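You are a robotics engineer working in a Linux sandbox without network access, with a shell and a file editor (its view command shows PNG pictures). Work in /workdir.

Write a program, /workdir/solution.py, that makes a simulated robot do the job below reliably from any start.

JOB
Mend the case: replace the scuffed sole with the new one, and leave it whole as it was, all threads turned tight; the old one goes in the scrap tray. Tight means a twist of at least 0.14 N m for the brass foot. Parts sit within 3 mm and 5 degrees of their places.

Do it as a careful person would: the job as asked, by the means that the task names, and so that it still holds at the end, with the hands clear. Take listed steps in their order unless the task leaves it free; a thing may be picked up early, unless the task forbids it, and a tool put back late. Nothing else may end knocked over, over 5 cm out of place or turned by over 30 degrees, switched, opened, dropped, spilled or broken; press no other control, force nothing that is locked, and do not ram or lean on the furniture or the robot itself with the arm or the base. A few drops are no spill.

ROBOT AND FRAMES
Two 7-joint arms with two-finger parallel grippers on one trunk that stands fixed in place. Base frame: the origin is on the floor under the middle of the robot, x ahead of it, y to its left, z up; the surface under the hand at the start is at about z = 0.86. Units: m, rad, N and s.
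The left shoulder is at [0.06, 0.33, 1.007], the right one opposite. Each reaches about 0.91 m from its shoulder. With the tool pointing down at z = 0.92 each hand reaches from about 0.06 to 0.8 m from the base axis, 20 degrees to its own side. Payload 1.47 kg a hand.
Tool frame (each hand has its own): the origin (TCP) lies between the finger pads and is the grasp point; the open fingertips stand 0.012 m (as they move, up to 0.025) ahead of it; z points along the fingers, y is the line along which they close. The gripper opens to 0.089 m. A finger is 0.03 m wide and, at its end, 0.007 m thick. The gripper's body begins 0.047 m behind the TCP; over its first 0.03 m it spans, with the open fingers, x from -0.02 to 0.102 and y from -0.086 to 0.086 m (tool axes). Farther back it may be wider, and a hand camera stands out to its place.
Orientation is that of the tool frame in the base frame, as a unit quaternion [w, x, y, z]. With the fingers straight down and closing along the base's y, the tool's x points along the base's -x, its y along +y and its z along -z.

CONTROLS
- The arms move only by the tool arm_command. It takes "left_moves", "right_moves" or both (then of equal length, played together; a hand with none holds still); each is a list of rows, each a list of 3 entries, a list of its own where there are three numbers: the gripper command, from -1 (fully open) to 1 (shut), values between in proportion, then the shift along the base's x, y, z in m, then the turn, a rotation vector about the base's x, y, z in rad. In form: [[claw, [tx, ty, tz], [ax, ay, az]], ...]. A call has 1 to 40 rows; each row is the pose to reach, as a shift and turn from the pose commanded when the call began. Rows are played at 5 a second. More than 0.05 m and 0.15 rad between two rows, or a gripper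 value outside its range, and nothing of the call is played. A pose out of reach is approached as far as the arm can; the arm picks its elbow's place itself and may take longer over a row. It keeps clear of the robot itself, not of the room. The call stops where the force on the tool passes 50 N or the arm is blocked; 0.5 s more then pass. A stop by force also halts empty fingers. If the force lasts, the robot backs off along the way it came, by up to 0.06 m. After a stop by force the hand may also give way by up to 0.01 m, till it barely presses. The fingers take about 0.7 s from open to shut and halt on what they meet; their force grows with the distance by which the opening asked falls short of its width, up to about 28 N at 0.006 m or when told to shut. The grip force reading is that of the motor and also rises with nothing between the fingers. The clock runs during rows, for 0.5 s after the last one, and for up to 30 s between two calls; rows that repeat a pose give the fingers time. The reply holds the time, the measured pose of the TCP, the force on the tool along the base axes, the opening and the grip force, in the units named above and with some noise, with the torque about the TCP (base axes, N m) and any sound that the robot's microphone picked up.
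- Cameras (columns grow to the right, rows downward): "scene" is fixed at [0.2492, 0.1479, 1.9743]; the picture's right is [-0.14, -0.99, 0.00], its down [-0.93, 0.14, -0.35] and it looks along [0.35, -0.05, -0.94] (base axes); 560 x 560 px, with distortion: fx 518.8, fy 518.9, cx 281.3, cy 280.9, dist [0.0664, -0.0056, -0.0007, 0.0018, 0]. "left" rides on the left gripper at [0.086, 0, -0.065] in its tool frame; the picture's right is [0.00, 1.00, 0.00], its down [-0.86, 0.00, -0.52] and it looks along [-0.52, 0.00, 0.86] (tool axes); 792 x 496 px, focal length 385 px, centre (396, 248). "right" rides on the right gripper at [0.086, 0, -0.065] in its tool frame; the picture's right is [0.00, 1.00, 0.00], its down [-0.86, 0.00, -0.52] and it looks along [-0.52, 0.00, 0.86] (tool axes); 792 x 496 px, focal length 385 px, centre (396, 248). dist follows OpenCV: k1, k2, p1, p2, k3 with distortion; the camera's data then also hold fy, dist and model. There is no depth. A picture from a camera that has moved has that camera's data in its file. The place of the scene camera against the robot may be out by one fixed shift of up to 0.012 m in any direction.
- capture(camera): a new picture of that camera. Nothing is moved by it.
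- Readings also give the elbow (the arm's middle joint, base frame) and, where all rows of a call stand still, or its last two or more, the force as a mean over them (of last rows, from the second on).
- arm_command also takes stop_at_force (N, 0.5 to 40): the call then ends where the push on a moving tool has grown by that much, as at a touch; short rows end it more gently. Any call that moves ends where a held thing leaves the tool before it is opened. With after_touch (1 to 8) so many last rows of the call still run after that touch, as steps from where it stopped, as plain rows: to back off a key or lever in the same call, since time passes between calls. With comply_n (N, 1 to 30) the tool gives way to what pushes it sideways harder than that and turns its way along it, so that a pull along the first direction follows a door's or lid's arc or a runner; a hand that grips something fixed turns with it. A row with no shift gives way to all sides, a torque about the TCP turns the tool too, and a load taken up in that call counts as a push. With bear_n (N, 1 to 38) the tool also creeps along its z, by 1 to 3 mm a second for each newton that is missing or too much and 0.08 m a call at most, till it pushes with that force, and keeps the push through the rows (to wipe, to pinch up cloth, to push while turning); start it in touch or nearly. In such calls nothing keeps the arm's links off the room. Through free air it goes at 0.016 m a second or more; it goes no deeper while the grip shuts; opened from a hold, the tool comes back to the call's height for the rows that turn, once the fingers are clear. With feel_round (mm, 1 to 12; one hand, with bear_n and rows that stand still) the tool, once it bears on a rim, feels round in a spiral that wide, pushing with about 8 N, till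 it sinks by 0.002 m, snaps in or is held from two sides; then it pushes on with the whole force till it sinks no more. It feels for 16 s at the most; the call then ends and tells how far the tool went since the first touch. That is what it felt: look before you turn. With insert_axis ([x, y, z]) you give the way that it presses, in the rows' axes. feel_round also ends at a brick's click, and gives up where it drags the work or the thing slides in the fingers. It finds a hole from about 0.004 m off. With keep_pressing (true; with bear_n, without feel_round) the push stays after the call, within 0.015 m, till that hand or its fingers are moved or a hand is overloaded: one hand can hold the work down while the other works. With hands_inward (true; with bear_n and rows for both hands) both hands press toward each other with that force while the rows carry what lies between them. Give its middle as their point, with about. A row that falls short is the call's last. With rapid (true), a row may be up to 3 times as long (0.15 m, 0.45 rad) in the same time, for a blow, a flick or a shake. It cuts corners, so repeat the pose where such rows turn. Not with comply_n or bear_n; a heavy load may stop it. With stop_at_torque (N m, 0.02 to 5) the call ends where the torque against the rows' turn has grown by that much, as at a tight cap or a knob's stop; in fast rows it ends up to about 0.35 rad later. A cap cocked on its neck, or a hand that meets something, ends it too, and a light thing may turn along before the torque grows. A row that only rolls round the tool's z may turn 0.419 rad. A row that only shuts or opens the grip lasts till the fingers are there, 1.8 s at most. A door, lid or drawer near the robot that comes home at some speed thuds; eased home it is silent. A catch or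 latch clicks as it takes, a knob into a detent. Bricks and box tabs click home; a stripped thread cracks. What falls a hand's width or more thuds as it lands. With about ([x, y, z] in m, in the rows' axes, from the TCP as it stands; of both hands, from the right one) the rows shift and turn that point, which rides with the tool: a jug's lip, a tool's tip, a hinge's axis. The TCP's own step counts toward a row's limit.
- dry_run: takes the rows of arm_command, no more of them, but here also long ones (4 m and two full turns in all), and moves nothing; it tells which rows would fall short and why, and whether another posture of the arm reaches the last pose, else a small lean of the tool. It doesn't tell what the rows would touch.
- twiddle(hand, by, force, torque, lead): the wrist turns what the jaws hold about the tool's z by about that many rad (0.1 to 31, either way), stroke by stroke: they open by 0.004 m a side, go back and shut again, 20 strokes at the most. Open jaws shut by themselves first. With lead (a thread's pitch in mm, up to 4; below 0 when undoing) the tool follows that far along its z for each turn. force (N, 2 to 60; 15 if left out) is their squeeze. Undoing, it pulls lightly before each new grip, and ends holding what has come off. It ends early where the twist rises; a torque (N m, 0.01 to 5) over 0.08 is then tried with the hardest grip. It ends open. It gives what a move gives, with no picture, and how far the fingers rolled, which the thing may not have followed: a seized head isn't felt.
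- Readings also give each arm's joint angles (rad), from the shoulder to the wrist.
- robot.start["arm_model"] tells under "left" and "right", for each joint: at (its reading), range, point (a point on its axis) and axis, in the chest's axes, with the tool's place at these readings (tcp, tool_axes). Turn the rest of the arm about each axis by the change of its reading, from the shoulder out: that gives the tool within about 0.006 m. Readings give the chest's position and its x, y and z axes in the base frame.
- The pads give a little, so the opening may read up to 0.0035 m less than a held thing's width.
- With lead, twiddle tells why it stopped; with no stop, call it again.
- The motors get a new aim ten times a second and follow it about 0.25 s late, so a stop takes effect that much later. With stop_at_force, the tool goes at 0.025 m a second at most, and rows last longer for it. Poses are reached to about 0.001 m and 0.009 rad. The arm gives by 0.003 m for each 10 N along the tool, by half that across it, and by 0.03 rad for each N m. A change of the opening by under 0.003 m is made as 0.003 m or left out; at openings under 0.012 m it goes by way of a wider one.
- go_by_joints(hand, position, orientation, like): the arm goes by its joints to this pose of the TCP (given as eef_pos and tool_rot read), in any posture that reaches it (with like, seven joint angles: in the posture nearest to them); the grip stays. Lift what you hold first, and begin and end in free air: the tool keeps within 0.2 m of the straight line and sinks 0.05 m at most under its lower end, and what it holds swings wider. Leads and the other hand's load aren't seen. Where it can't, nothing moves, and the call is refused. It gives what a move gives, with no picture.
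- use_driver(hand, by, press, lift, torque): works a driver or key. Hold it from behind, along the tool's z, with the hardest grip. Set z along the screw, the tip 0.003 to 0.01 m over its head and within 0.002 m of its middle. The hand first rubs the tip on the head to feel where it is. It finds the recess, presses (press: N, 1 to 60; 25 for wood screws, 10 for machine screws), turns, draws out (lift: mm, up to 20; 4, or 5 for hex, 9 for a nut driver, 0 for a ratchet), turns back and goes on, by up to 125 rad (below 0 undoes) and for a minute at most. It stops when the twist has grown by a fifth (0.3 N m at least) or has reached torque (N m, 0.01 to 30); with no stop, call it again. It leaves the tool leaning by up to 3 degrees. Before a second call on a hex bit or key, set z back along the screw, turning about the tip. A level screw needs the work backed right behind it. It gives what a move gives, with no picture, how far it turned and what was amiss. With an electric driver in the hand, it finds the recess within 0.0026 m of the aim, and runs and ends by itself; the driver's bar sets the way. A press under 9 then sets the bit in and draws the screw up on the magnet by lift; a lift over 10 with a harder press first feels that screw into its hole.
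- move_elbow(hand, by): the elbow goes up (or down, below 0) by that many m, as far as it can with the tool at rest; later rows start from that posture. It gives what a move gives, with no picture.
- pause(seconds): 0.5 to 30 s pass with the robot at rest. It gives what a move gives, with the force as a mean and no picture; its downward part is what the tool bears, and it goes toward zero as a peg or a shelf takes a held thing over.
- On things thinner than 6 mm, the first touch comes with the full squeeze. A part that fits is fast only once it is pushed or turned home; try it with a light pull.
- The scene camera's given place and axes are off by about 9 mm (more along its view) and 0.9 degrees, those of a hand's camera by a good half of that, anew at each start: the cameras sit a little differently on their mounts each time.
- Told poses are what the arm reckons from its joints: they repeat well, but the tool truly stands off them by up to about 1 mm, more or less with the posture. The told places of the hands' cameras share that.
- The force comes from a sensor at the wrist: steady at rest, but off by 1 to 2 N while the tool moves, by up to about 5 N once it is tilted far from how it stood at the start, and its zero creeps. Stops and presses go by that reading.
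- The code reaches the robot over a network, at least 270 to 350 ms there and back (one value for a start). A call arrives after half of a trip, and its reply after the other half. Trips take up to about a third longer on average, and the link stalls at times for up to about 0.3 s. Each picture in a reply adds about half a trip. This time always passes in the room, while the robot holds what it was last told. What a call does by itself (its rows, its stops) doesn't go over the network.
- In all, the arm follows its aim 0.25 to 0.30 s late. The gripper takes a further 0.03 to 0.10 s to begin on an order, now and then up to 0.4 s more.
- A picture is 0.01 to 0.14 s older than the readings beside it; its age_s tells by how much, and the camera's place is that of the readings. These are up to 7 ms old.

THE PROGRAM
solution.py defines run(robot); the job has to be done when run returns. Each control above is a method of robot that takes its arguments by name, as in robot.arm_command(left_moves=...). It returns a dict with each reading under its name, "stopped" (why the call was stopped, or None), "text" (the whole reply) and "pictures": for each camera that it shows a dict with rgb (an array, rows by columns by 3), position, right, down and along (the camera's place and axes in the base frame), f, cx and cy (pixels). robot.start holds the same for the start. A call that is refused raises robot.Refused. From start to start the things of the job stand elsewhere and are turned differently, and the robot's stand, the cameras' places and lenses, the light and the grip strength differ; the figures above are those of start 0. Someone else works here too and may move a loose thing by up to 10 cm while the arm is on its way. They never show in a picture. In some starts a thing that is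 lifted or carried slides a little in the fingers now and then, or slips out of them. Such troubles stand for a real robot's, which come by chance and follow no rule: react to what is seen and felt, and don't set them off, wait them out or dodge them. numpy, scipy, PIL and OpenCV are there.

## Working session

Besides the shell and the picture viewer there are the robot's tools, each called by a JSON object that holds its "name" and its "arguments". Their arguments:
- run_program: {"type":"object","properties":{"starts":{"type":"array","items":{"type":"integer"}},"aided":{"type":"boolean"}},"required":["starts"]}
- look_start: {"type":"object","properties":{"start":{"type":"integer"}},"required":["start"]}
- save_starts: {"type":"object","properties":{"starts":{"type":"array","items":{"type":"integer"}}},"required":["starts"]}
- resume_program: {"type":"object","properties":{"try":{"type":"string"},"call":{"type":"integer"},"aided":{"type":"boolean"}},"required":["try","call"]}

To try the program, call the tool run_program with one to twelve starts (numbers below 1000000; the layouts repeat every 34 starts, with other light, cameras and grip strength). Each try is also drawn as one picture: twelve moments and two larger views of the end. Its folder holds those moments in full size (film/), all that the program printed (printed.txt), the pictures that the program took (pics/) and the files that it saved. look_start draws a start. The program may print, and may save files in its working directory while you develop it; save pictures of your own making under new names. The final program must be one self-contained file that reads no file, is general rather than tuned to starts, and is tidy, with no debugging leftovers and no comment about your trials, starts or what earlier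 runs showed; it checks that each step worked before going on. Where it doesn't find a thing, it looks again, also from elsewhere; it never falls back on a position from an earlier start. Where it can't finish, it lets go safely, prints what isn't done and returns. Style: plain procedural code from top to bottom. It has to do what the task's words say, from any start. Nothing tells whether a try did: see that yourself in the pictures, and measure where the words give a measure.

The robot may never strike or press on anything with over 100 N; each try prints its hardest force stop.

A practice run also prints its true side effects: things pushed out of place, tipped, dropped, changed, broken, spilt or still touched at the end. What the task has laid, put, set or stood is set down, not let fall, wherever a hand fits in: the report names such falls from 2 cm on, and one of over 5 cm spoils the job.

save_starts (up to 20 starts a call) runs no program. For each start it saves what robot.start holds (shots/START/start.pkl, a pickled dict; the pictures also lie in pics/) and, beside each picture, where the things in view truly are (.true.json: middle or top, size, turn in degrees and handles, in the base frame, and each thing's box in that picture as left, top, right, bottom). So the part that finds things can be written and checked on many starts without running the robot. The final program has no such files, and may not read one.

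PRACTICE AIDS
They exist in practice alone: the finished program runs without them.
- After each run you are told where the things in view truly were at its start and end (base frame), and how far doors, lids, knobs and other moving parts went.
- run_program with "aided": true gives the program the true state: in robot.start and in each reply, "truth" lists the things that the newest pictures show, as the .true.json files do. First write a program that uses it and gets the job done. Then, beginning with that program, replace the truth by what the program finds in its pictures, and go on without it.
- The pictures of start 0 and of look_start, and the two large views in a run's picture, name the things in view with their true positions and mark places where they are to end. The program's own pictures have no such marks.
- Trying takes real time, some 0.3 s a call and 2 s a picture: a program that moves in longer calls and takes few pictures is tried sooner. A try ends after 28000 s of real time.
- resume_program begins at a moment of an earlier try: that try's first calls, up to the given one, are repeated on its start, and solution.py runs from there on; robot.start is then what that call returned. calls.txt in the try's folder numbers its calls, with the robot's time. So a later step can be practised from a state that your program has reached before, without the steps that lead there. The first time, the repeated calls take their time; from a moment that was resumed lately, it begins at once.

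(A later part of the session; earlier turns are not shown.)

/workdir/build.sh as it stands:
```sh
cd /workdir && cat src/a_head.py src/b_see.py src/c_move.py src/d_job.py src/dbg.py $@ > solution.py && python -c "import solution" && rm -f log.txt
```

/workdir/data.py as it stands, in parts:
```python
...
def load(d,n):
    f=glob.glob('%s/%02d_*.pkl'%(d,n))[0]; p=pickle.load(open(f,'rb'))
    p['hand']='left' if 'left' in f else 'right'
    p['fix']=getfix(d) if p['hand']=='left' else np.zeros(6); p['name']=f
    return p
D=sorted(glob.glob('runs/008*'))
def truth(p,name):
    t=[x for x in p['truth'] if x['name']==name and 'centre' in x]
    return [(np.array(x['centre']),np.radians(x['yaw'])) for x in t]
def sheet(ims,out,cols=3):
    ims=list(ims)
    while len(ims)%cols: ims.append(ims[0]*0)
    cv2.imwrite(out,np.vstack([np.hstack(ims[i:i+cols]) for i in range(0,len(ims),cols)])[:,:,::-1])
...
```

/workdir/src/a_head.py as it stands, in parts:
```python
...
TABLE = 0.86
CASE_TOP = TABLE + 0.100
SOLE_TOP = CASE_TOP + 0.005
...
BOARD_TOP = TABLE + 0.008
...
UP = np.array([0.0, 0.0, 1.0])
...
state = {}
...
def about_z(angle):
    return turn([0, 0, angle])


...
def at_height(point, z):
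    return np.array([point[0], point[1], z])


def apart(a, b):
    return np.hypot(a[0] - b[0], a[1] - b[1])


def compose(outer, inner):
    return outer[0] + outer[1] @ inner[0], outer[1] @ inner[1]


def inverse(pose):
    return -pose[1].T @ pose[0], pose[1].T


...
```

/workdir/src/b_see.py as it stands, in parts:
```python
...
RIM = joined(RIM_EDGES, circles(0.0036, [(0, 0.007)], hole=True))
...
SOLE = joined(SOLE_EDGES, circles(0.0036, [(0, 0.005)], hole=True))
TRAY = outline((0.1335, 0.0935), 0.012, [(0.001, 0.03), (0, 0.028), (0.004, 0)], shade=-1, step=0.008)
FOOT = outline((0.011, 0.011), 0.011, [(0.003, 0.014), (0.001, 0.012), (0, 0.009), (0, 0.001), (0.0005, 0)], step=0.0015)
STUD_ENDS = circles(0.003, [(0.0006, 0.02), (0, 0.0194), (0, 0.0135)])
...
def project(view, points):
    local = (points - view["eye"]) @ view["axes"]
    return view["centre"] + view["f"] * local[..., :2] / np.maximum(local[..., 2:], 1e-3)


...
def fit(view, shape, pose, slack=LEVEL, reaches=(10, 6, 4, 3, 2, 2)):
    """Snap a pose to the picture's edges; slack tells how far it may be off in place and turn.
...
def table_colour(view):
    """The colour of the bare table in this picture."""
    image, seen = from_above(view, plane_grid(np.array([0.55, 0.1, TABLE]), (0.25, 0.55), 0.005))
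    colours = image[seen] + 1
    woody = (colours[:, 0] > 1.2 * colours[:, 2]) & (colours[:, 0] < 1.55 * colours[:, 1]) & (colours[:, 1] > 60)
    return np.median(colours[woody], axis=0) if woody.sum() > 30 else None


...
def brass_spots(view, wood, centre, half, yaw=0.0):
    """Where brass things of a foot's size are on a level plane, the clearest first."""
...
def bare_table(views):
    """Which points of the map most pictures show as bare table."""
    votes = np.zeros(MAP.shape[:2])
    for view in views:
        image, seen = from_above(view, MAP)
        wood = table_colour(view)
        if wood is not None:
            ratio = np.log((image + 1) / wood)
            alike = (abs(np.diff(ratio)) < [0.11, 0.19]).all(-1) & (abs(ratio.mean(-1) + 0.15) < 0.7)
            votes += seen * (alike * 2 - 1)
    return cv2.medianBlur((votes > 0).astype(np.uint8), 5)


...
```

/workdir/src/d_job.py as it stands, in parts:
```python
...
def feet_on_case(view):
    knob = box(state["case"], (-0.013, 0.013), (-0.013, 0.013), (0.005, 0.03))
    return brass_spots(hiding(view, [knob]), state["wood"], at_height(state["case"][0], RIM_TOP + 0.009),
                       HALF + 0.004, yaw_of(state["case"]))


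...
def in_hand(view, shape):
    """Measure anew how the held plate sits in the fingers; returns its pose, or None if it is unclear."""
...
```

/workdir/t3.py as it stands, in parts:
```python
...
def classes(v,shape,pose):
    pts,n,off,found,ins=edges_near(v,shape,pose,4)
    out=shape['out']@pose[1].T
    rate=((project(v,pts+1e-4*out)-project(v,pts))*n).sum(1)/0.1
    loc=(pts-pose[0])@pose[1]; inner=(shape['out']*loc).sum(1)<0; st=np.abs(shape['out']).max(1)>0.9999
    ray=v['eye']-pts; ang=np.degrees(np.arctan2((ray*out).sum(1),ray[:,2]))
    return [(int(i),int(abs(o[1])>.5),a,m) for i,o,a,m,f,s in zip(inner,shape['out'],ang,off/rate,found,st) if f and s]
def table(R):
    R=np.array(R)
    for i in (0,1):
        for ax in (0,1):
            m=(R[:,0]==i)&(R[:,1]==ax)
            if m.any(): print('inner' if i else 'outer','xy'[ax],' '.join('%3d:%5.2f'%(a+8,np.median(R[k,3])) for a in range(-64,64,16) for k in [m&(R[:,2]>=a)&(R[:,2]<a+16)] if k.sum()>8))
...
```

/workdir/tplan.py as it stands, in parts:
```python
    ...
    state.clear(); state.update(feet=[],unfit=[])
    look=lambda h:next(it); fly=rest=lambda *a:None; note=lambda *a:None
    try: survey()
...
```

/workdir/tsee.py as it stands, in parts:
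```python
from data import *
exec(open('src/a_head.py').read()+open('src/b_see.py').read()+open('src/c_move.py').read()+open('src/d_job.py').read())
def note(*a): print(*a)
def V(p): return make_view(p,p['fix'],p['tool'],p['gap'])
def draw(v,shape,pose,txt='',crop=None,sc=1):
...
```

```bash
cd /workdir && sed -i 's/    look=lambda h:next(it); fly=rest=lambda \*a:None; note=lambda \*a:None/    import tsee; tsee.look=lambda h:next(it); tsee.fly=tsee.rest=tsee.note=lambda *a:None/' tplan.py && python tplan.py
```

```text
007_start13 slide [0. 0.] reach 0.484 sole 0.46 0.36 rim 0.25 feet [0.24 0.28 0.54 0.44] 0.3
007_start32 slide [-0.02   0.035] reach 0.614 sole 0.56 0.36 rim 0.31 feet [0.34 0.38 0.43 0.37] 0.3
007_start4 slide [0. 0.] reach 0.640 sole 0.45 0.38 rim 0.36 feet [0.34 0.36 0.28 0.25] 0.3
008_start14 slide [0. 0.] reach 0.606 sole 0.49 0.42 rim 0.34 feet [0.34 0.3  0.44 0.27] 0.3
008_start22 slide [0. 0.] reach 0.608 sole 0.46 0.36 rim 0.27 feet [0.34 0.3  0.38 0.31] 0.3
008_start30 slide [0. 0.] reach 0.594 sole 0.46 0.36 rim 0.30 feet [0.39 0.33 0.27 0.42] 0.3
008_start4 slide [0. 0.] reach 0.639 sole 0.45 0.38 rim 0.36 feet [0.35 0.37 0.29 0.32] 0.3
008_start7 slide [0. 0.] reach 0.574 sole 0.50 0.34 rim 0.31 feet [0.28 0.28 0.3  0.24] 0.3
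008_start9 slide [0. 0.] reach 0.620 sole 0.46 0.38 rim 0.27 feet [0.3  0.26 0.37 0.33] 0.3
009_start0 slide [-0.024  0.018] reach 0.615 sole 0.46 0.36 rim 0.27 feet [0.26 0.27 0.3  0.45] 0.3
009_start32 slide [-0.02   0.035] reach 0.614 sole 0.56 0.36 rim 0.31 feet [0.34 0.38 0.43 0.38] 0.3
```

View /workdir/pics/a.png

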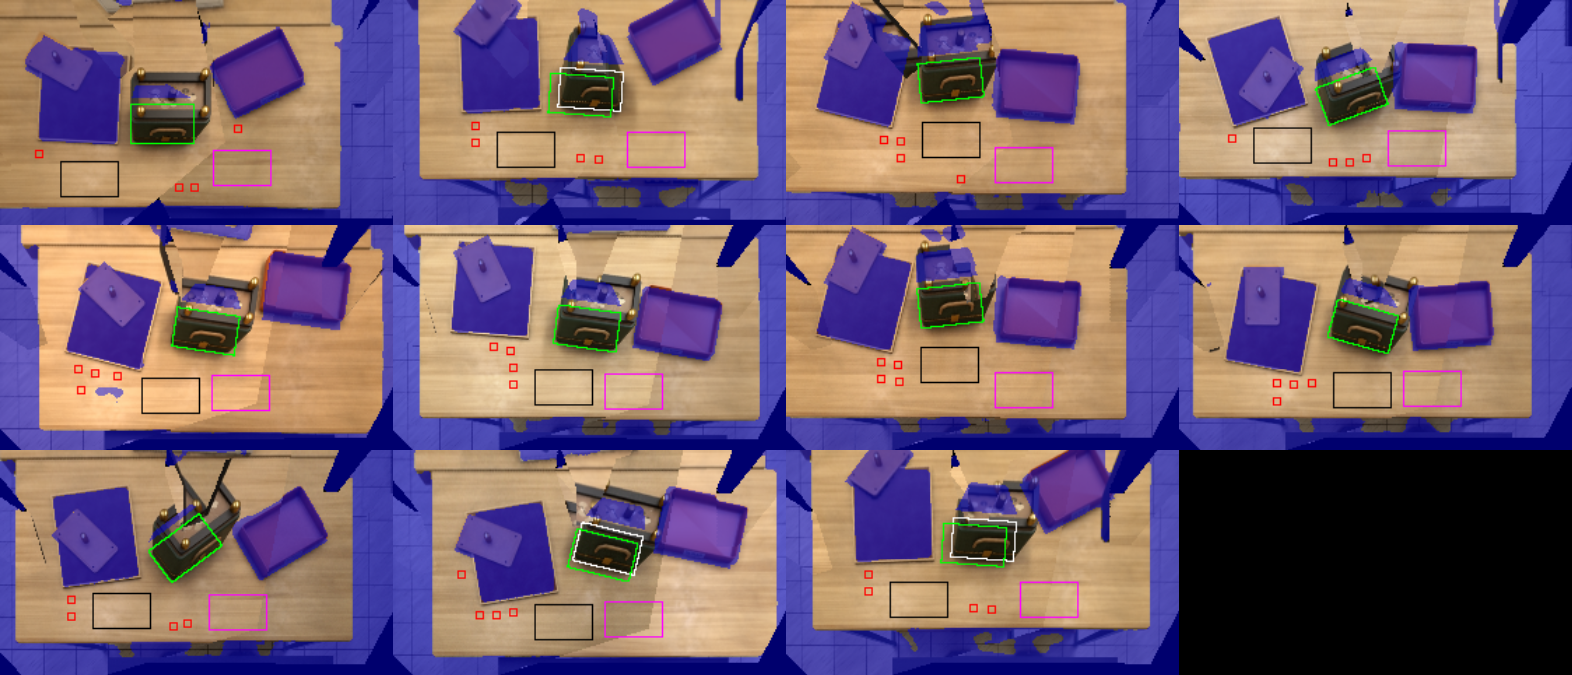

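```bash
cd /workdir && python - <<'E'
s=open('src/b_see.py').read()
s=s.replace("(abs(ratio.mean(-1) + 0.15) < 0.7)","(abs(ratio.mean(-1) + 0.05) < 0.6)")
s=s.replace('''    return cv2.medianBlur((votes > 0).astype(np.uint8), 5)
''','''    _, parts = cv2.connectedComponents(cv2.medianBlur((votes > 0).astype(np.uint8), 5), connectivity=4)
    return (parts == 1 + np.bincount(parts.ravel(), minlength=2)[1:].argmax()).astype(np.uint8)
''')
open('src/b_see.py','w').write(s)
E
cat > t4.py <<'E'
from tsee import *
import tsee
out=[]
for d in D:
    p=load(d,1); state['wood']=table_colour(V(p)); row=[]
    for n in (10,14,18,22,26):
        p=load(d,n); v=V(p); c,a=truth(p,'guard rim')[0]; state['case']=(at_height(c,CASE_TOP),about_z(a))
        T=[t[0] for t in truth(p,'brass foot') if t[0][2]>0.95]
        row.append('%d:%s'%(len(T),[round(1000*min([apart(s,t) for t in T]+[1])) for s in feet_on_case(v)]))
    for n in (13,21,25):
        p=load(d,n); v=V(p); T=[t[0] for t in truth(p,'brass foot') if t[0][2]<0.95]; pl=at_height(p['tool'][0],TABLE)
        sp=brass_spots(v,state['wood'],pl+UP*0.009,(0.04,0.04))
        if not sp or not T: row.append('none'); continue
        t=min(T,key=lambda q:apart(q,pl)); f=fit(v,FOOT,(at_height(sp[0],TABLE),np.eye(3)),(0.003,0.003,1e-5,1e-4,1e-4,1e-4))
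        row.append('%s %s %.2f'%(np.round((sp[0]-t)[:2]*1000,1),np.round((f[0][0]-t)[:2]*1000,1),f[1]))
        if n==25:
            u=project(v,pl).astype(int); out.append(draw(v,FOOT,f[0],sc=3)[3*u[1]-150:3*u[1]+150,3*u[0]-150:3*u[0]+150])
    print(d[5:],' '.join(row))
sheet(out,'pics/a.png',6)
from t3 import classes,table
R=[]
for d in D:
    for n0,ns,shape,z,name in ((37,(38,39),SOLE,CASE_TOP,'scuffed sole'),(50,(51,52,53),SOLE,BOARD_TOP,'new sole'),(28,(29,31),RIM,SOLE_TOP,'guard rim')):
        p=load(d,n0); c,a=truth(p,name)[0]; row=[]
        for n in ns:
            state['grip']=compose(inverse(p['tool']),(at_height(c,z),about_z(a)))
            tsee.note=lambda *a:row.append('%s %s %s'%a[1:]); v=V(load(d,n)); r=in_hand(v,shape)
            if r and shape is SOLE: R+=classes(v,SOLE,r)
        if d in (D[0],D[5],D[2]): print(name,' | '.join(row))
table(R)
E
python t4.py
```

```text
008_start14 4:[3, 3, 2, 2] 3:[4, 1, 2] 2:[1, 2] 1:[2] 0:[] [ 1.8 -0.6] [ 0.2 -0.3] 0.98 [ 0.9 -0.3] [-0.3 -0. ] 1.00 [0.9 0.2] [-0.4 -0.3] 0.95
008_start22 4:[2, 2, 1, 1] 3:[3, 1, 2] 3:[1, 1, 1] 2:[1, 1] 1:[1] [ 2.1 -0.1] [ 0.7 -0.1] 0.82 [1.1 0.3] [0.1 0.3] 0.64 [1.9 0.6] [0.2 0.1] 0.64
008_start30 4:[2, 2, 1, 2] 3:[3, 2, 2] 2:[1, 1] 1:[1] 0:[] [ 1.2 -0.6] [-0.1 -0.2] 0.89 [ 1.7 -0.1] [ 0.7 -0.1] 0.95 [ 1.7 -0.3] [ 0.3 -0.1] 0.98
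008_start4 4:[2, 1, 2, 1] 3:[2, 1, 2] 2:[2, 1] 1:[1] 0:[] [ 1.2 -0.7] [-0.  -0.8] 0.98 [ 2.  -0.9] [ 0.1 -0.6] 0.98 [ 2.3 -0.5] [ 0.4 -0.7] 0.89
008_start7 4:[3, 4, 1, 1] 3:[4, 1, 2] 2:[0, 1] 1:[2] 0:[] [1.6 0.3] [0.6 0.1] 0.77 [ 1.1 -0.1] [0.2 0.3] 0.75 [ 1.1 -0.6] [ 0.2 -0.2] 0.77
008_start9 4:[3, 2, 1, 0] 3:[2, 4, 1] 2:[4, 5] 1:[0] 0:[] [ 1.4 -0.1] [0.6 0.2] 0.66 [1.3 0.6] [0.6 0.5] 0.68 [1.4 0. ] [-0.1  0.3] 0.73
scuffed sole [-0.12  0.32 -1.02] [-0.03  0.12  0.31] 0.97 | [-0.68 -1.23 -0.99] [0.34 0.2  0.41] 0.8
new sole [-0.44 -0.2  -0.02] [0.05 0.   0.28] 0.99 | [-0.17  0.05 -0.23] [0.01 0.07 0.18] 0.99 | [-0.32 -0.04 -0.31] [0.05 0.1  0.34] 0.98
guard rim [-0.68  0.77 -0.89] [-0.22  0.03  0.35] 0.86 | [-0.49  1.08 -1.46] [ 0.04 -0.09  0.33] 0.91
scuffed sole [-1.04  0.47 -0.37] [ 0.06  0.02 -0.69] 0.8 | [ 0.13 -1.88 -0.79] [ 0.08  0.7  -0.77] 0.78
new sole [-0.34  0.44 -0.87] [ 0.23 -0.14  0.14] 1.0 | [-0.37  0.46 -0.42] [-0.02 -0.28  0.22] 0.99 | [-0.4   0.58 -1.97] [ 0.11 -0.15  0.19] 0.99
guard rim [ 0.23  0.05 -0.41] [ 0.09 -0.12 -0.83] 0.92 | [ 1.12 -0.72  0.38] [ 0.17 -0.13 -0.94] 0.91
scuffed sole [0.18 0.32 0.2 ] [-0.15 -0.08 -0.03] 0.99 | [ 0.02 -0.69  0.06] [0.08 0.29 0.04] 0.81
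new sole [-0.41 -1.45  1.45] [ 0.1   0.11 -0.69] 0.98 | [-0.14 -0.81  0.47] [ 0.11  0.1  -0.61] 0.99 | [-0.3  -0.94  0.15] [ 0.06  0.05 -0.56] 0.99
guard rim [0.61 0.73 0.6 ] [ 0.2  -0.06 -0.2 ] 0.95 | [0.81 0.01 1.33] [ 0.2  -0.14 -0.24] 0.92
outer x -56: 0.02 -40: 0.03 -24: 0.01
outer y -56:-0.07 -24:-0.01   8: 0.00  24: 0.01
```

View /workdir/pics/a.png

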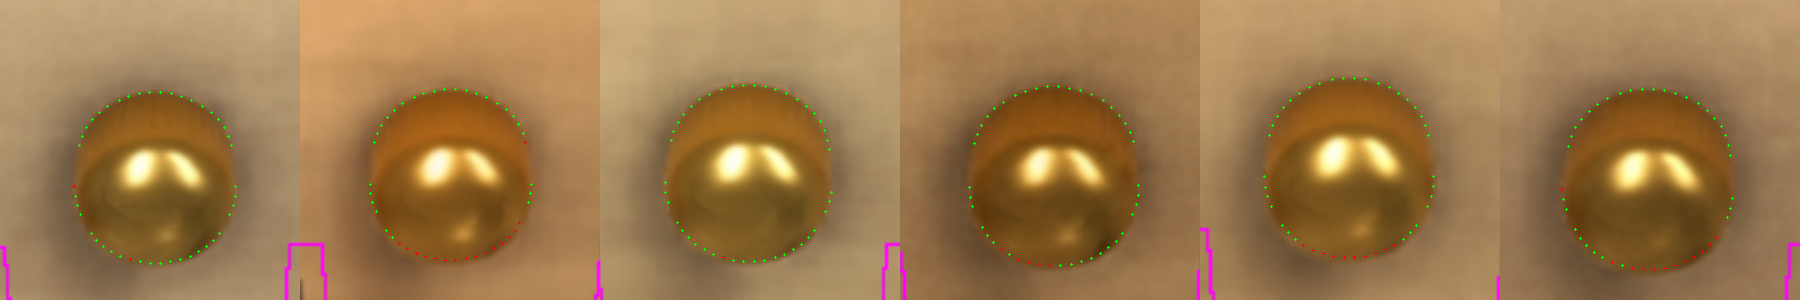

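```bash
cd /workdir && sed -i 's/\[(0.003, 0.014), (0.001, 0.012), (0, 0.009), (0, 0.001), (0.0005, 0)\]/[(0.003, 0.0148), (0.001, 0.013), (0, 0.0105), (0, 0.001), (0.0005, 0)]/' src/b_see.py && sh build.sh
```

```text
(no output)
```

{"name": "run_program", "arguments": {"starts": [9,22,32], "aided": true}}

```text
start 9: the program ran to its end; ended at 1171 s after 493 calls; force stops 0; side effects: none; picture: runs/010_start9/film.png
truly, at the start (base frame, m): green vanity case middle [0.547, 0.143, 0.92], turned -53.0 degrees; new sole middle [0.569, 0.498, 0.882], turned -134.0 degrees; guard rim middle [0.55, 0.146, 0.968], turned -53.0 degrees; brass foot middle [0.463, 0.183, 0.98], turned -53.0 degrees; brass foot middle [0.561, 0.052, 0.98], turned -53.0 degrees; brass foot middle [0.54, 0.24, 0.98], turned -53.0 degrees; brass foot middle [0.637, 0.108, 0.98], turned -53.0 degrees; scuffed sole middle [0.55, 0.146, 0.974], turned -53.0 degrees; scrap tray top [0.588, -0.192, 0.863], turned -60.0 degrees; scrap tray middle [0.588, -0.192, 0.875], turned -60.0 degrees
truly, at the end (base frame, m): green vanity case middle [0.546, 0.141, 0.92], turned -63.0 degrees; new sole middle [0.55, 0.142, 0.974], turned -63.0 degrees; guard rim middle [0.549, 0.142, 0.968], turned 117.0 degrees; brass foot middle [0.554, 0.238, 0.98], turned 102.0 degrees; brass foot middle [0.629, 0.092, 0.98], turned -8.0 degrees; brass foot middle [0.47, 0.194, 0.98], turned -49.0 degrees; brass foot middle [0.545, 0.048, 0.98], turned 136.0 degrees; scuffed sole middle [0.588, -0.192, 0.878], turned -59.0 degrees; scrap tray top [0.588, -0.192, 0.863], turned -60.0 degrees; repair board middle [0.59, 0.467, 0.864], turned -83.0 degrees
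Done

start 22: the program ran to its end; ended at 1276 s after 557 calls; force stops 0; side effects: none; picture: runs/010_start22/film.png
truly, at the start (base frame, m): green vanity case middle [0.518, 0.07, 0.92], turned -98.0 degrees; new sole middle [0.636, 0.389, 0.882], turned 46.0 degrees; guard rim middle [0.522, 0.07, 0.968], turned -98.0 degrees; brass foot middle [0.487, 0.157, 0.98], turned -98.0 degrees; brass foot middle [0.464, -0.005, 0.98], turned -98.0 degrees; brass foot middle [0.581, 0.144, 0.98], turned -98.0 degrees; brass foot middle [0.558, -0.018, 0.98], turned -98.0 degrees; scuffed sole middle [0.522, 0.07, 0.974], turned -98.0 degrees; scrap tray top [0.666, -0.278, 0.863], turned -97.0 degrees
truly, at the end (base frame, m): green vanity case middle [0.522, 0.072, 0.92], turned -97.0 degrees; new sole middle [0.528, 0.071, 0.974], turned 83.0 degrees; guard rim middle [0.527, 0.071, 0.968], turned -97.0 degrees; brass foot middle [0.469, -0.004, 0.98], turned 38.0 degrees; brass foot middle [0.49, 0.159, 0.98], turned 87.0 degrees; brass foot middle [0.426, 0.067, 0.871], turned 126.0 degrees; brass foot middle [0.564, -0.016, 0.98], turned -178.0 degrees; scuffed sole middle [0.669, -0.277, 0.878], turned 83.0 degrees; scrap tray top [0.666, -0.278, 0.863], turned -97.0 degrees; repair board middle [0.568, 0.387, 0.864], turned -104.0 degrees
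Not done: a foot was not found

start 32: the program ran to its end; ended at 1431 s after 636 calls; force stops 0; side effects: none; picture: runs/010_start32/film.png
truly, at the start (base frame, m): green vanity case middle [0.572, 0.095, 0.92], turned -93.0 degrees; new sole middle [0.83, 0.462, 0.882], turned 144.0 degrees; guard rim middle [0.576, 0.095, 0.968], turned -93.0 degrees; brass foot middle [0.533, 0.179, 0.98], turned -93.0 degrees; brass foot middle [0.524, 0.016, 0.98], turned -93.0 degrees; brass foot middle [0.628, 0.175, 0.98], turned -93.0 degrees; brass foot middle [0.619, 0.011, 0.98], turned -93.0 degrees; scuffed sole middle [0.576, 0.095, 0.974], turned -93.0 degrees; scrap tray top [0.757, -0.202, 0.863], turned -62.0 degrees
truly, at the end (base frame, m): green vanity case middle [0.573, 0.099, 0.92], turned -99.0 degrees; new sole middle [0.576, 0.097, 0.974], turned -99.0 degrees; guard rim middle [0.577, 0.099, 0.968], turned -99.0 degrees; brass foot middle [0.637, 0.171, 0.98], turned 108.0 degrees; brass foot middle [0.612, 0.009, 0.98], turned 158.0 degrees; brass foot middle [0.543, 0.186, 0.98], turned 113.0 degrees; brass foot middle [0.518, 0.024, 0.98], turned -142.0 degrees; scuffed sole middle [0.761, -0.202, 0.878], turned -62.0 degrees; scrap tray top [0.757, -0.202, 0.863], turned -62.0 degrees
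Done
```

```bash
cd /workdir && f=runs/010_start9/log.txt; a=$(grep -n ">> unscrew" $f | sed -n 1p | cut -d: -f1); b=$(grep -n "<< unscrew" $f | sed -n 1p | cut -d: -f1); sed -n "${a},${b}p" $f | sed 's/ \[[-0-9. e+]*\[[-0-9. e+]*\][-0-9. ]*\]//; s/l=[0-9.]* //' | cut -c1-210; grep -E "^ +case \[" $f | cut -c6-60 | tr '\n' ';'
```

```text
>> unscrew
#30 t=48.8 l 5r -> p=[ 464.1  182.7 1049.6] f=-20.17 F=[0.4, 0.0, 0.2] T=[0.01, 0.05, -0.01] gap=0.0328 gf=0 j7=-0.34  
#31 t=50.1 l 2r -> p=[ 463.4  182.4 1029.8] f=-20.17 F=[0.3, 0.1, 0.1] T=[-0.01, 0.04, 0.0] gap=0.0328 gf=0 j7=-0.35  
#32 look left look<over_stud<unscrew
     over stud [-0.09  0.28] 0.92 0.46
#33 t=52.0 l 3r -> p=[ 464.   183.5 1018.5] f=-20.17 F=[0.1, 0.0, 0.3] T=[0.0, 0.01, 0.0] gap=0.0328 gf=0 j7=-0.36  
#34 t=53.2 l 2r -> p=[ 463.3  183.2 1018.4] f=-20.17 F=[0.4, -0.1, 0.2] T=[0.02, 0.05, -0.01] gap=0.0328 gf=0 j7=-0.35  
#35 t=54.4 l 2r -> p=[ 464.2  182.2 1018.4] f=-20.17 F=[0.2, 0.1, 0.1] T=[-0.02, 0.03, 0.0] gap=0.0328 gf=0 j7=-0.35  
#36 t=55.6 l 2r -> p=[ 464.1  183.5 1018.6] f=-20.17 F=[0.2, 0.1, 0.0] T=[-0.01, 0.03, 0.0] gap=0.0328 gf=0 j7=-0.36  
#37 t=56.9 l 2r -> p=[ 463.5  182.8 1018.4] f=-20.17 F=[0.3, -0.2, 0.2] T=[0.02, 0.04, -0.01] gap=0.0328 gf=0 j7=-0.36  
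#38 t=58.9 l 6r{'_force': 4.0} -> p=[463.7 182.7 998.3] f=-20.15 F=[0.3, 0.0, 0.2] T=[0.0, 0.04, -0.01] gap=0.0328 gf=0 j7=-0.36  
#39 t=60.1 l 2r -> p=[463.9 182.7 998.5] f=-20.15 F=[0.2, 0.1, 0.2] T=[0.0, 0.02, -0.01] gap=0.0328 gf=0 j7=-0.36  
#40 t=62.3 l 6r -> p=[464.  182.7 998.4] f=-157.27 F=[0.1, 0.0, -0.1] T=[0.01, 0.01, -0.01] gap=0.0328 gf=0 j7=-2.55  
#41 t=63.7 l 2r -> p=[463.8 182.9 998.4] f=-157.16 F=[-0.2, 0.6, -0.1] T=[-0.11, 0.02, 0.03] gap=0.0213 gf=27 j7=-2.55  
#42 t=64.7 l 13r{'torque': 0.09} -> p=[463.8 182.9 998.4] f=-156.82 F=[0.5, -0.1, -0.1] T=[0.01, 0.1, 0.14] gap=0.0213 gf=28 j7=-2.55 stopped in row 2 (left hand): the torque grew by the amount asked; the comma
#43 t=66.1 l 2r -> p=[463.9 182.9 998.3] f=-157.40 F=[0.5, -0.2, 0.0] T=[0.03, 0.08, -0.01] gap=0.0325 gf=0 j7=-2.56  
#44 t=73.1 l twiddle {'by': -1.0, 'force': 45, 'torque': 0.35, 'lead': -1.0} -> p=[463.9 183.  998.2] f=-100.14 F=[0.2, -0.1, 0.0] T=[0.02, 0.02, 0.0] gap=0.0325 gf=0 j7=-1.84  fingers rolled: -0.995|strokes: 1
#45 t=74.4 l 2r -> p=[463.9 183.  998.2] f=-100.14 F=[0.2, -0.2, 0.0] T=[0.03, 0.02, 0.0] gap=0.0325 gf=0 j7=-1.84  
#46 t=75.8 l 3r -> p=[463.9 182.3 998.7] f=-152.12 F=[0.3, -0.4, 0.4] T=[0.04, 0.03, 0.01] gap=0.0325 gf=0 j7=-2.61  
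#47 t=77.2 l 2r -> p=[463.9 182.6 998.1] f=-151.98 F=[-0.3, 0.9, 0.1] T=[-0.01, 0.05, 0.0] gap=0.0220 gf=28 j7=-2.61  
#48 t=82.5 l 14r{'torque': 0.09} -> p=[463.3 182.7 999. ] f=154.93 F=[-0.2, -0.1, -0.5] T=[-0.08, 0.08, 0.02] gap=0.0215 gf=28 j7=2.16  
#49 t=84.7 l 2r -> p=[ 463.6  183.5 1000. ] f=154.93 F=[0.2, 0.1, -0.1] T=[-0.02, 0.04, -0.01] gap=0.0328 gf=0 j7=2.16  
#50 t=87.9 l 12r -> p=[463.6 182.3 999.2] f=-126.92 F=[-0.1, -0.3, 0.2] T=[0.04, -0.02, -0.01] gap=0.0328 gf=0 j7=-2.24  
#51 t=89.3 l 2r -> p=[463.9 183.2 999.4] f=-126.51 F=[0.2, 0.1, 0.3] T=[-0.01, 0.0, 0.0] gap=0.0215 gf=28 j7=-2.24  
#52 t=94.4 l 13r{'torque': 0.09} -> p=[464.  183.  999.8] f=159.49 F=[3.3, -1.9, -0.4] T=[-0.03, 0.01, -0.01] gap=0.0213 gf=28 j7=2.24  
#53 t=95.8 l 2r -> p=[463.3 183.5 999.6] f=159.49 F=[0.3, -0.3, -0.1] T=[0.03, 0.03, 0.0] gap=0.0325 gf=0 j7=2.24  
#54 t=99.2 l 13r -> p=[ 463.7  183.4 1000.1] f=-126.61 F=[0.4, 0.1, -0.1] T=[0.0, 0.05, 0.0] gap=0.0325 gf=0 j7=-2.24  
#55 t=100.7 l 2r -> p=[ 463.6  183.2 1000.3] f=-126.41 F=[0.3, 0.0, 0.1] T=[0.01, 0.03, -0.01] gap=0.0220 gf=28 j7=-2.23  
#56 t=104.9 l 13r{'torque': 0.09} -> p=[ 463.9  182.8 1000.7] f=159.15 F=[0.7, -0.1, 0.0] T=[-0.05, -0.04, 0.01] gap=0.0220 gf=28 j7=2.23  
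#57 t=106.3 l 2r -> p=[ 464.   182.7 1000.6] f=159.02 F=[0.2, 0.0, -0.3] T=[0.0, 0.02, -0.01] gap=0.0328 gf=0 j7=2.23  
#58 t=109.7 l 13r -> p=[ 463.4  182.3 1000.9] f=-126.25 F=[0.2, -0.1, -0.3] T=[0.03, 0.03, 0.0] gap=0.0328 gf=0 j7=-2.24  
#59 t=111.4 l 2r -> p=[ 463.5  182.7 1001. ] f=-126.00 F=[0.0, 0.1, 0.1] T=[0.06, 0.06, -0.01] gap=0.0215 gf=28 j7=-2.24  
#60 t=115.7 l 13r{'torque': 0.09} -> p=[ 463.5  183.  1001.6] f=159.61 F=[0.2, -0.2, -0.4] T=[0.03, 0.03, 0.01] gap=0.0213 gf=28 j7=2.23  
#61 t=117.1 l 2r -> p=[ 463.5  182.9 1001.6] f=159.72 F=[0.2, -0.1, 0.1] T=[0.01, 0.03, 0.0] gap=0.0325 gf=0 j7=2.24  
#62 t=120.6 l 13r -> p=[ 463.1  182.9 1002. ] f=-126.25 F=[0.3, 0.1, 0.0] T=[-0.01, 0.06, 0.01] gap=0.0325 gf=0 j7=-2.24  
#63 t=122.0 l 2r -> p=[ 463.3  183.1 1001.7] f=-126.25 F=[0.2, -0.2, -0.2] T=[0.04, 0.03, 0.01] gap=0.0220 gf=28 j7=-2.24  
#64 t=125.8 l 13r{'torque': 0.09} -> p=[ 463.6  183.1 1002.2] f=159.96 F=[0.0, -0.1, -0.6] T=[0.02, 0.0, -0.01] gap=0.0220 gf=28 j7=2.24  
#65 t=127.0 l 2r -> p=[ 463.6  183.1 1003.8] f=159.72 F=[0.1, -0.1, -0.4] T=[0.02, 0.01, 0.0] gap=0.0220 gf=28 j7=2.23  
#66 t=128.3 l 2r -> p=[ 463.7  182.9 1004.6] f=159.72 F=[0.1, -0.1, -0.7] T=[0.02, 0.02, -0.01] gap=0.0220 gf=28 j7=2.23  
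#67 t=129.5 l 2r -> p=[ 463.6  182.9 1005.6] f=159.72 F=[0.4, -0.1, -0.5] T=[0.01, 0.06, -0.01] gap=0.0220 gf=28 j7=2.23  
#68 t=132.3 l 10r{'_force': 9} -> p=[ 463.5  182.6 1030.9] f=159.72 F=[0.3, -0.2, -0.6] T=[0.01, 0.05, 0.0] gap=0.0220 gf=28 j7=2.24  
<< unscrew True case 547 143 920 -53/0; new 569 498 882 -134/0; rim 550 146 968 -53/0; foot 463 183 1013 12/1; foot 561 51 980 -53/0; foot 539 240 980 -53/0; foot 637 108 980 -53/0; scu 550 146 974 -53/0; tray 
case [549.9 152.6 960. ] 126.56;case [549.8 152.8 960. ] 126.57;case [549.9 152.8 960. ] 126.59;case [550.8 145.4 960. ] 126.6;case [550.7 145.7 960. ] 126.71;case [550.9 145.8 960. ] 126.8;case [550.8 146.4 960. ] 126.93;case [550.7 146.2 960. ] 127.1;case [549.4 148.3 960. ] 126.92;case [550.9 146.5 960. ] 127.21;case [551.9 146.3 960. ] 127.0;case [552.1 146.3 960. ] 126.81;case [550.1 145.5 960. ] 121.07;case [550.2 145.2 960. ] 120.8;case [549.7 142.8 960. ] 117.02;case [549.4 141.6 960. ] 117.18;
```

```bash
cd /workdir && cat > sec.sh <<'E'
# usage: sec.sh log name nth [endname]
f=$1; a=$(grep -n ">> $2" $f | sed -n ${3}p | cut -d: -f1); b=$(tail -n +$a $f | grep -n "<< ${4:-$2}" | head -1 | cut -d: -f1)
tail -n +$a $f | head -${b:-60} | sed 's/ \[[-0-9. e+]*\[[-0-9. e+]*\][-0-9. ]*\]//; s/l=0[0-9.]* //; s/ gf=[0-9]*//; s/stopped in row [0-9]* (left hand)//; s/t=[0-9.]* //' | cut -c1-${W:-190}
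E
for s in 9 22 32; do echo == $s; grep -E "short|case under|in hand|over stud" runs/010_start$s/log.txt | cut -c6-70 | tr '\n' ';' | sed 's/  */ /g; s/\([0-9]\.[0-9]\{4\}\)[0-9]*/\1/g'; echo; done; bash sec.sh runs/010_start9/log.txt start_foot 2 tighten | grep -v "gap=0.03[23].*j7=[-0-9.]* *$"
```

```text
== 9
over stud [-0.09 0.28] 0.92 0.46;over stud [-0.07 0.11] 0.84 0.36;over stud [-0.39 -0.18] 0.78 0.65;over stud [-0.28 0.58] 0.64 0.49;in hand [ 0.1 -1.88 -0.14] [-0.33 -0.05 -0.02] 0.93;in hand [-0.44 -0.36 -2.01] [0.78 0.45 0.17] 0.99;in hand [4.3 0.07 0.28] [-0.08 0.12 0.09] 0.99;in hand [ 0.37 -1.07 0.15] [-0.06 0.15 -0.06] 0.99;case under [0.68 0.36 0. ] 0.05 0.98 0.4;in hand [ 0.09 0.96 -0.16] [ 0.05 -0.02 0.1 ] 0.98;short 0.0001;in hand [-0.28 0.93 -0.16] [-0.32 0.02 0.14] 0.82;case under [-0.5 0.53 0. ] 0.12 0.98 0.3;in hand [ 0.26 -0.3 0.39] [ 0.7 -0.21 0.15] 0.8;short 0.0007;over stud [-0.43 1.18] 0.82 0.42;short 0.0040;short after feeling -0.0012;over stud [-0.2 0.36] 0.94 0.33;short -0.0004;over stud [-0.2 -0.29] 0.96 0.61;short 0.0040;short after feeling -0.0012;over stud [0.24 0.22] 0.9 0.44;short -0.0006;
== 22
over stud [0.2 0.23] 0.92 0.5;over stud [ 0.15 -0.35] 0.79 0.56;over stud [-0.09 -0.27] 0.84 0.56;over stud [-0.4 0.44] 0.89 0.82;over stud [0.04 0.05] 0.91 0.64;in hand [ 0.07 -0.58 0.41] [-0.24 0.11 0.06] 0.89;in hand [-0.1 0.89 -1.84] [ 1.1 -0.39 -0.38] 0.97;in hand [2. 0.88 0.23] [-0.28 -0.06 -0.03] 0.97;in hand [ 0.34 -0. 0.72] [-0.1 0.12 0.36] 0.99;case under [ 0. 0.13 -0. ] 0.02 1.0 0.42;in hand [-0.31 -0.04 -0.88] [ 0.19 -0.01 -0.45] 0.99;short -0.0001;in hand [-0.15 -0.49 -0.27] [ 0. -0.15 0.03] 0.86;case under [-0.06 -0.15 -0. ] 0.08 1.0 0.35;in hand [ 0.48 -0.12 1.05] [ 1.26 0.25 -0.18] 0.75;short 0.0020;over stud [-0.21 0.76] 0.99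 0.47;over stud [0.22 0.3 ] 0.99 0.45;short 0.0044;short after feeling -0.0006;over stud [-0.34 -0.71] 0.86 0.54;short 0.0034;short after feeling -0.0011;over stud [-0.03 -0.03] 0.89 0.8;short 0.0042;short after feeling -0.0006;
== 32
over stud [-0.33 0.39] 0.75 0.45;over stud [0.35 0.2 ] 0.88 0.54;over stud [ 0.28 -0. ] 0.89 0.53;over stud [ 0.12 -0.06] 0.86 0.71;over stud [-0.39 0.28] 0.75 0.64;in hand [-0.28 -0.93 -2.2 ] [ 0.29 0.84 -0.07] 0.87;in hand [ 0.38 0.26 -0.69] [0.5 0.39 0.07] 0.93;in hand [ 2.19 -1.3 -0.3 ] [ 0.94 -0.15 0.26] 0.81;in hand [-0.64 -0.67 0.51] [ 0.7 -0.43 -0.23] 0.92;in hand [-0.25 0.6 -0.43] [-0.78 0.14 -0.09] 1.0;case under [ 0.41 0.11 -0. ] 0.01 0.9 0.4;in hand [-0.36 0.32 0.16] [ 0.04 -0.01 0.03] 0.99;short 0.0016;in hand [-0.15 0.36 -0.16] [-0.31 0.07 -0.02] 0.91;case under [1.69 0.73 0. ] -0.17 0.96 0.3;in hand [ 0.37 -0.49 -0.05] [0.18 0.04 0.06] 0.88;short 0.0014;over stud [-0.93 1.21] 0.95 0.41;short 0.0036;short after feeling -0.0008;over stud [0.18 1.77] 0.81 0.51;short 0.0053;short after feeling 1.7167e-08;over stud [-0.39 -0.96] 0.67 0.66;short 0.0047;short after feeling -0.0002;over stud [-0.74 -0.16] 0.61 0.5;short 0.0049;short after feeling -0.0005;
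>> start_foot
#384 l 5r -> p=[ 365.8  545.6 1049.8] f=-45.03 F=[0.0, -0.3, -0.3] T=[0.04, 0.0, 0.0] gap=0.0220 j7=-1.13  
#385 l 14r -> p=[ 633.4   99.4 1049.3] f=-21.68 F=[-0.4, -0.2, 0.0] T=[0.05, -0.07, -0.01] gap=0.0220 j7=-0.05  
#386 l 2r -> p=[ 632.3  100.1 1028.2] f=-21.79 F=[-0.1, -0.2, -0.1] T=[0.03, 0.0, -0.01] gap=0.0220 j7=-0.06  
#387 look left look<over_stud<start_foot
     over stud [-0.2   0.36] 0.94 0.33
#388 l 3r -> p=[ 633.9   99.9 1009.8] f=-21.79 F=[-0.1, 0.1, -0.4] T=[-0.01, 0.0, 0.0] gap=0.0220 j7=-0.06  
#389 l 2r -> p=[ 632.5   99.7 1008.7] f=-21.79 F=[0.1, -0.3, -0.3] T=[0.06, 0.02, -0.01] gap=0.0220 j7=-0.06  
#390 l 2r -> p=[ 634.1  100.  1009. ] f=-21.79 F=[-0.4, -0.2, -0.2] T=[0.03, -0.05, 0.0] gap=0.0220 j7=-0.06  
#391 l 2r -> p=[ 632.6   99.5 1008.9] f=-21.79 F=[0.0, 0.1, -0.2] T=[-0.01, 0.01, -0.01] gap=0.0220 j7=-0.06  
#392 l 2r -> p=[ 632.7   99.5 1008.8] f=-21.79 F=[0.0, -0.1, -0.3] T=[0.02, 0.0, -0.01] gap=0.0220 j7=-0.06  
#393 l 4r{'_force': 6} -> p=[ 633.1  100.3 1000.8] f=-21.79 F=[-0.2, 0.0, 2.0] T=[-0.01, 0.02, -0.01] gap=0.0220 j7=-0.06  
     short -0.0004999701084131836
<< start_foot True case 546 144 920 -59/0; new 550 146 974 -59/0; rim 549 145 968 121/0; foot 285 130 868 167/0; foot 633 100 983 5/0; foot 467 193 980 -46/0; foot 270 180 868 -116/0; scu 58
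>> tighten
#396 l 2r -> p=[ 633.2   99.9 1000. ] f=139.04 F=[0.3, 0.0, 0.3] T=[0.02, -0.02, -0.01] gap=0.0213 j7=2.62  
#397 l 14r{'torque': 0.07} -> p=[633.5 100.2 999.2] f=-168.75 F=[1.3, 1.4, 0.3] T=[0.02, -0.03, -0.02] gap=0.0213 j7=-2.52  
#400 l 2r -> p=[633.6  99.9 999.2] f=133.08 F=[0.1, 0.0, 0.5] T=[-0.03, 0.01, 0.0] gap=0.0213 j7=2.52  
#401 l 13r{'torque': 0.07} -> p=[633.4 100.1 998.4] f=-168.98 F=[0.8, 0.6, 0.3] T=[-0.03, 0.08, 0.02] gap=0.0213 j7=-2.51  
#404 l 2r -> p=[633.1  99.3 998.7] f=132.46 F=[0.5, 0.0, 0.1] T=[0.0, 0.01, 0.0] gap=0.0213 j7=2.51  
#405 l 13r{'torque': 0.07} -> p=[633.1 100.  997.8] f=-168.86 F=[0.2, -0.2, 0.1] T=[-0.01, 0.02, -0.02] gap=0.0213 j7=-2.50  
#408 l 2r -> p=[633.1 100.1 997.3] f=132.20 F=[-0.2, -0.3, 0.5] T=[-0.01, 0.05, -0.01] gap=0.0213 j7=2.51  
#409 l 13r{'torque': 0.07} -> p=[632.9 100.1 997.3] f=92.75 F=[0.2, -0.8, 0.5] T=[-0.09, 0.03, 0.02] gap=0.0213 j7=1.86 : the torque grew by the amount asked; the commanded pose is now the m
#411 l twiddle {'by': 8, 'force': 30, 'torque': 0.2, 'lead': 1.0} -> p=[632.8 100.2 997.4] f=9.52 F=[0.2, -0.1, 0.2] T=[0.03, 0.04, 0.0] gap=0.0325 j7=0.49 the twist at the wrist rose to the
#412 l 2r -> p=[632.8 100.2 997.4] f=9.52 F=[0.2, -0.1, 0.3] T=[0.02, 0.04, 0.0] gap=0.0355 j7=0.49  
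#413 l 4r -> p=[ 632.9   99.9 1037. ] f=9.52 F=[0.3, -0.2, -0.1] T=[0.02, 0.04, -0.01] gap=0.0355 j7=0.50  
<< tighten True case 546 144 920 -59/0; new 550 146 974 -59/0; rim 550 145 968 121/0; foot 285 130 868 167/0; foot 633 100 980 -5/0; foot 467 192 980 -45/0; foot 270 180 868 -116/0; scu 588 
```

```bash
cd /workdir && W=175 bash sec.sh runs/010_start9/log.txt start_foot 1 tighten | tail -n +11 | grep -v "gap=0.03[23].*j7=[-0-9.]* *$"; grep -n "^<<" runs/010_start22/log.txt | sed 's/; tray.*//; s/case [0-9 /-]*; //; s/new [0-9 /-]*; //; s/scu [0-9 /-]*//' | cut -c1-170 | sed -n '3,9p;21,26p'
```

```text
#358 l 2r -> p=[ 464.5  183.8 1009.8] f=-19.81 F=[-0.2, -0.2, -0.4] T=[0.05, -0.02, 0.0] gap=0.0215 j7=0.27  
#359 l 4r{'_force': 6} -> p=[ 464.7  183.3 1005.7] f=-19.81 F=[-0.5, -0.1, -0.5] T=[0.03, -0.04, 0.0] gap=0.0215 j7=0.28 : the force on the tool changed by as much as was aske
     short 0.004000033174356377
#360 l 3r{'bear_n': 6, '_round': 3} -> p=[ 465.2  188.8 1000.4] f=-19.81 F=[-4.9, 0.8, 8.5] T=[0.02, 0.05, 0.02] gap=0.0213 j7=0.24  the left tool went since the first touch: 
     short after feeling -0.0012999668256437058
<< start_foot True case 547 147 920 -55/0; new 551 149 974 -55/0; rim 551 149 968 125/0; foot 285 130 868 167/0; foot 366 545 868 -17/0; foot 465 189 983 -33/0; foot 270 180 8
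>> tighten
#363 l 2r -> p=[465.3 189.8 997.4] f=124.21 F=[-2.4, -0.5, 1.4] T=[0.04, -0.01, -0.01] gap=0.0215 j7=2.62  
#364 l 14r{'torque': 0.07} -> p=[465.8 190.1 997.4] f=109.12 F=[-0.5, 0.5, 0.1] T=[-0.02, -0.03, -0.04] gap=0.0215 j7=2.36 : the torque grew by the amount asked; the commanded
#366 l twiddle {'by': 8, 'force': 30, 'torque': 0.2, 'lead': 1.0} -> p=[466.2 193.  997.6] f=-8.26 F=[0.2, -0.2, 0.0] T=[0.03, 0.02, 0.0] gap=0.0325 j7=0.24  fingers rolled: 7
#367 l twiddle {'by': 8, 'force': 30, 'torque': 0.2, 'lead': 1.0} -> p=[467.1 192.1 997.5] f=-106.83 F=[0.3, -0.2, 0.1] T=[0.03, 0.07, 0.0] gap=0.0325 j7=-1.50  fingers rolled
#368 l twiddle {'by': 8, 'force': 30, 'torque': 0.2, 'lead': 1.0} -> p=[467.4 192.6 997.6] f=-2.64 F=[0.0, 0.1, 0.2] T=[0.0, 0.01, 0.0] gap=0.0325 j7=0.28 the twist at the wri
#369 l 2r -> p=[467.4 192.6 997.6] f=-2.64 F=[-0.1, 0.0, 0.3] T=[0.01, 0.0, 0.0] gap=0.0355 j7=0.28  
#370 l 4r -> p=[ 467.2  192.6 1037.8] f=-2.64 F=[0.2, 0.2, 0.1] T=[-0.03, 0.03, 0.0] gap=0.0355 j7=0.28  
<< tighten True case 546 145 920 -59/0; new 550 146 974 -59/0; rim 549 146 968 121/0; foot 285 130 868 167/0; foot 366 545 868 -17/0; foot 467 193 980 -46/0; foot 270 180 868 
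85:<< unscrew True rim 522 69 968 -98/0; foot 486 157 1012 132/0; foot 464 -5 980 -98/0; foot 581 144 980 -98/0; foot 558 -19 980 -98/0; 
93:<< park_foot True rim 522 69 968 -98/0; foot 370 460 868 42/0; foot 464 -5 980 -98/0; foot 581 144 980 -98/0; foot 558 -19 980 -98/0; 
187:<< unscrew False rim 523 69 968 -98/0; foot 370 460 868 42/0; foot 464 -6 980 -98/0; foot 581 144 980 -98/0; foot 558 -19 980 -70/0; 
226:<< unscrew True rim 523 69 968 -98/0; foot 370 460 868 42/0; foot 464 -6 980 -98/0; foot 581 143 980 -98/0; foot 558 -19 1011 65/1; 
234:<< park_foot True rim 523 69 968 -98/0; foot 370 460 868 42/0; foot 464 -6 980 -98/0; foot 581 143 980 -98/0; foot 361 380 868 -47/0; 
279:<< unscrew True rim 523 69 968 -98/0; foot 370 460 868 42/0; foot 465 -6 1012 141/1; foot 582 144 980 -98/0; foot 361 380 868 -47/0; 
287:<< park_foot True rim 523 69 968 -98/0; foot 370 460 868 42/0; foot 380 519 868 68/0; foot 582 144 980 -98/0; foot 361 380 868 -47/0; 
501:<< pick_sole True rim 290 190 863 -90/0; foot 370 460 868 42/0; foot 380 519 868 68/0; foot 311 515 868 26/0; foot 361 380 868 -47/0; 
516:<< fit_over_studs True rim 290 190 863 -90/0; foot 370 460 868 42/0; foot 380 519 868 68/0; foot 311 515 868 26/0; foot 361 380 868 -47/0; 
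535:<< pick_rim True rim 290 190 899 -90/0; foot 370 460 868 42/0; foot 380 519 868 68/0; foot 311 515 868 26/0; foot 361 380 868 -47/0; 
551:<< fit_over_studs True rim 524 68 968 -97/0; foot 370 460 868 42/0; foot 380 519 868 68/0; foot 311 515 868 26/0; foot 361 380 868 -47/0; 
570:<< pick_foot True rim 524 68 968 -97/0; foot 370 460 868 42/0; foot 380 519 868 68/0; foot 311 515 888 28/0; foot 361 380 868 -47/0; 
578:<< start_foot False rim 524 68 968 -97/0; foot 370 460 868 42/0; foot 380 519 868 68/0; foot 426 67 871 126/90; foot 361 380 868 -47/0; 
```

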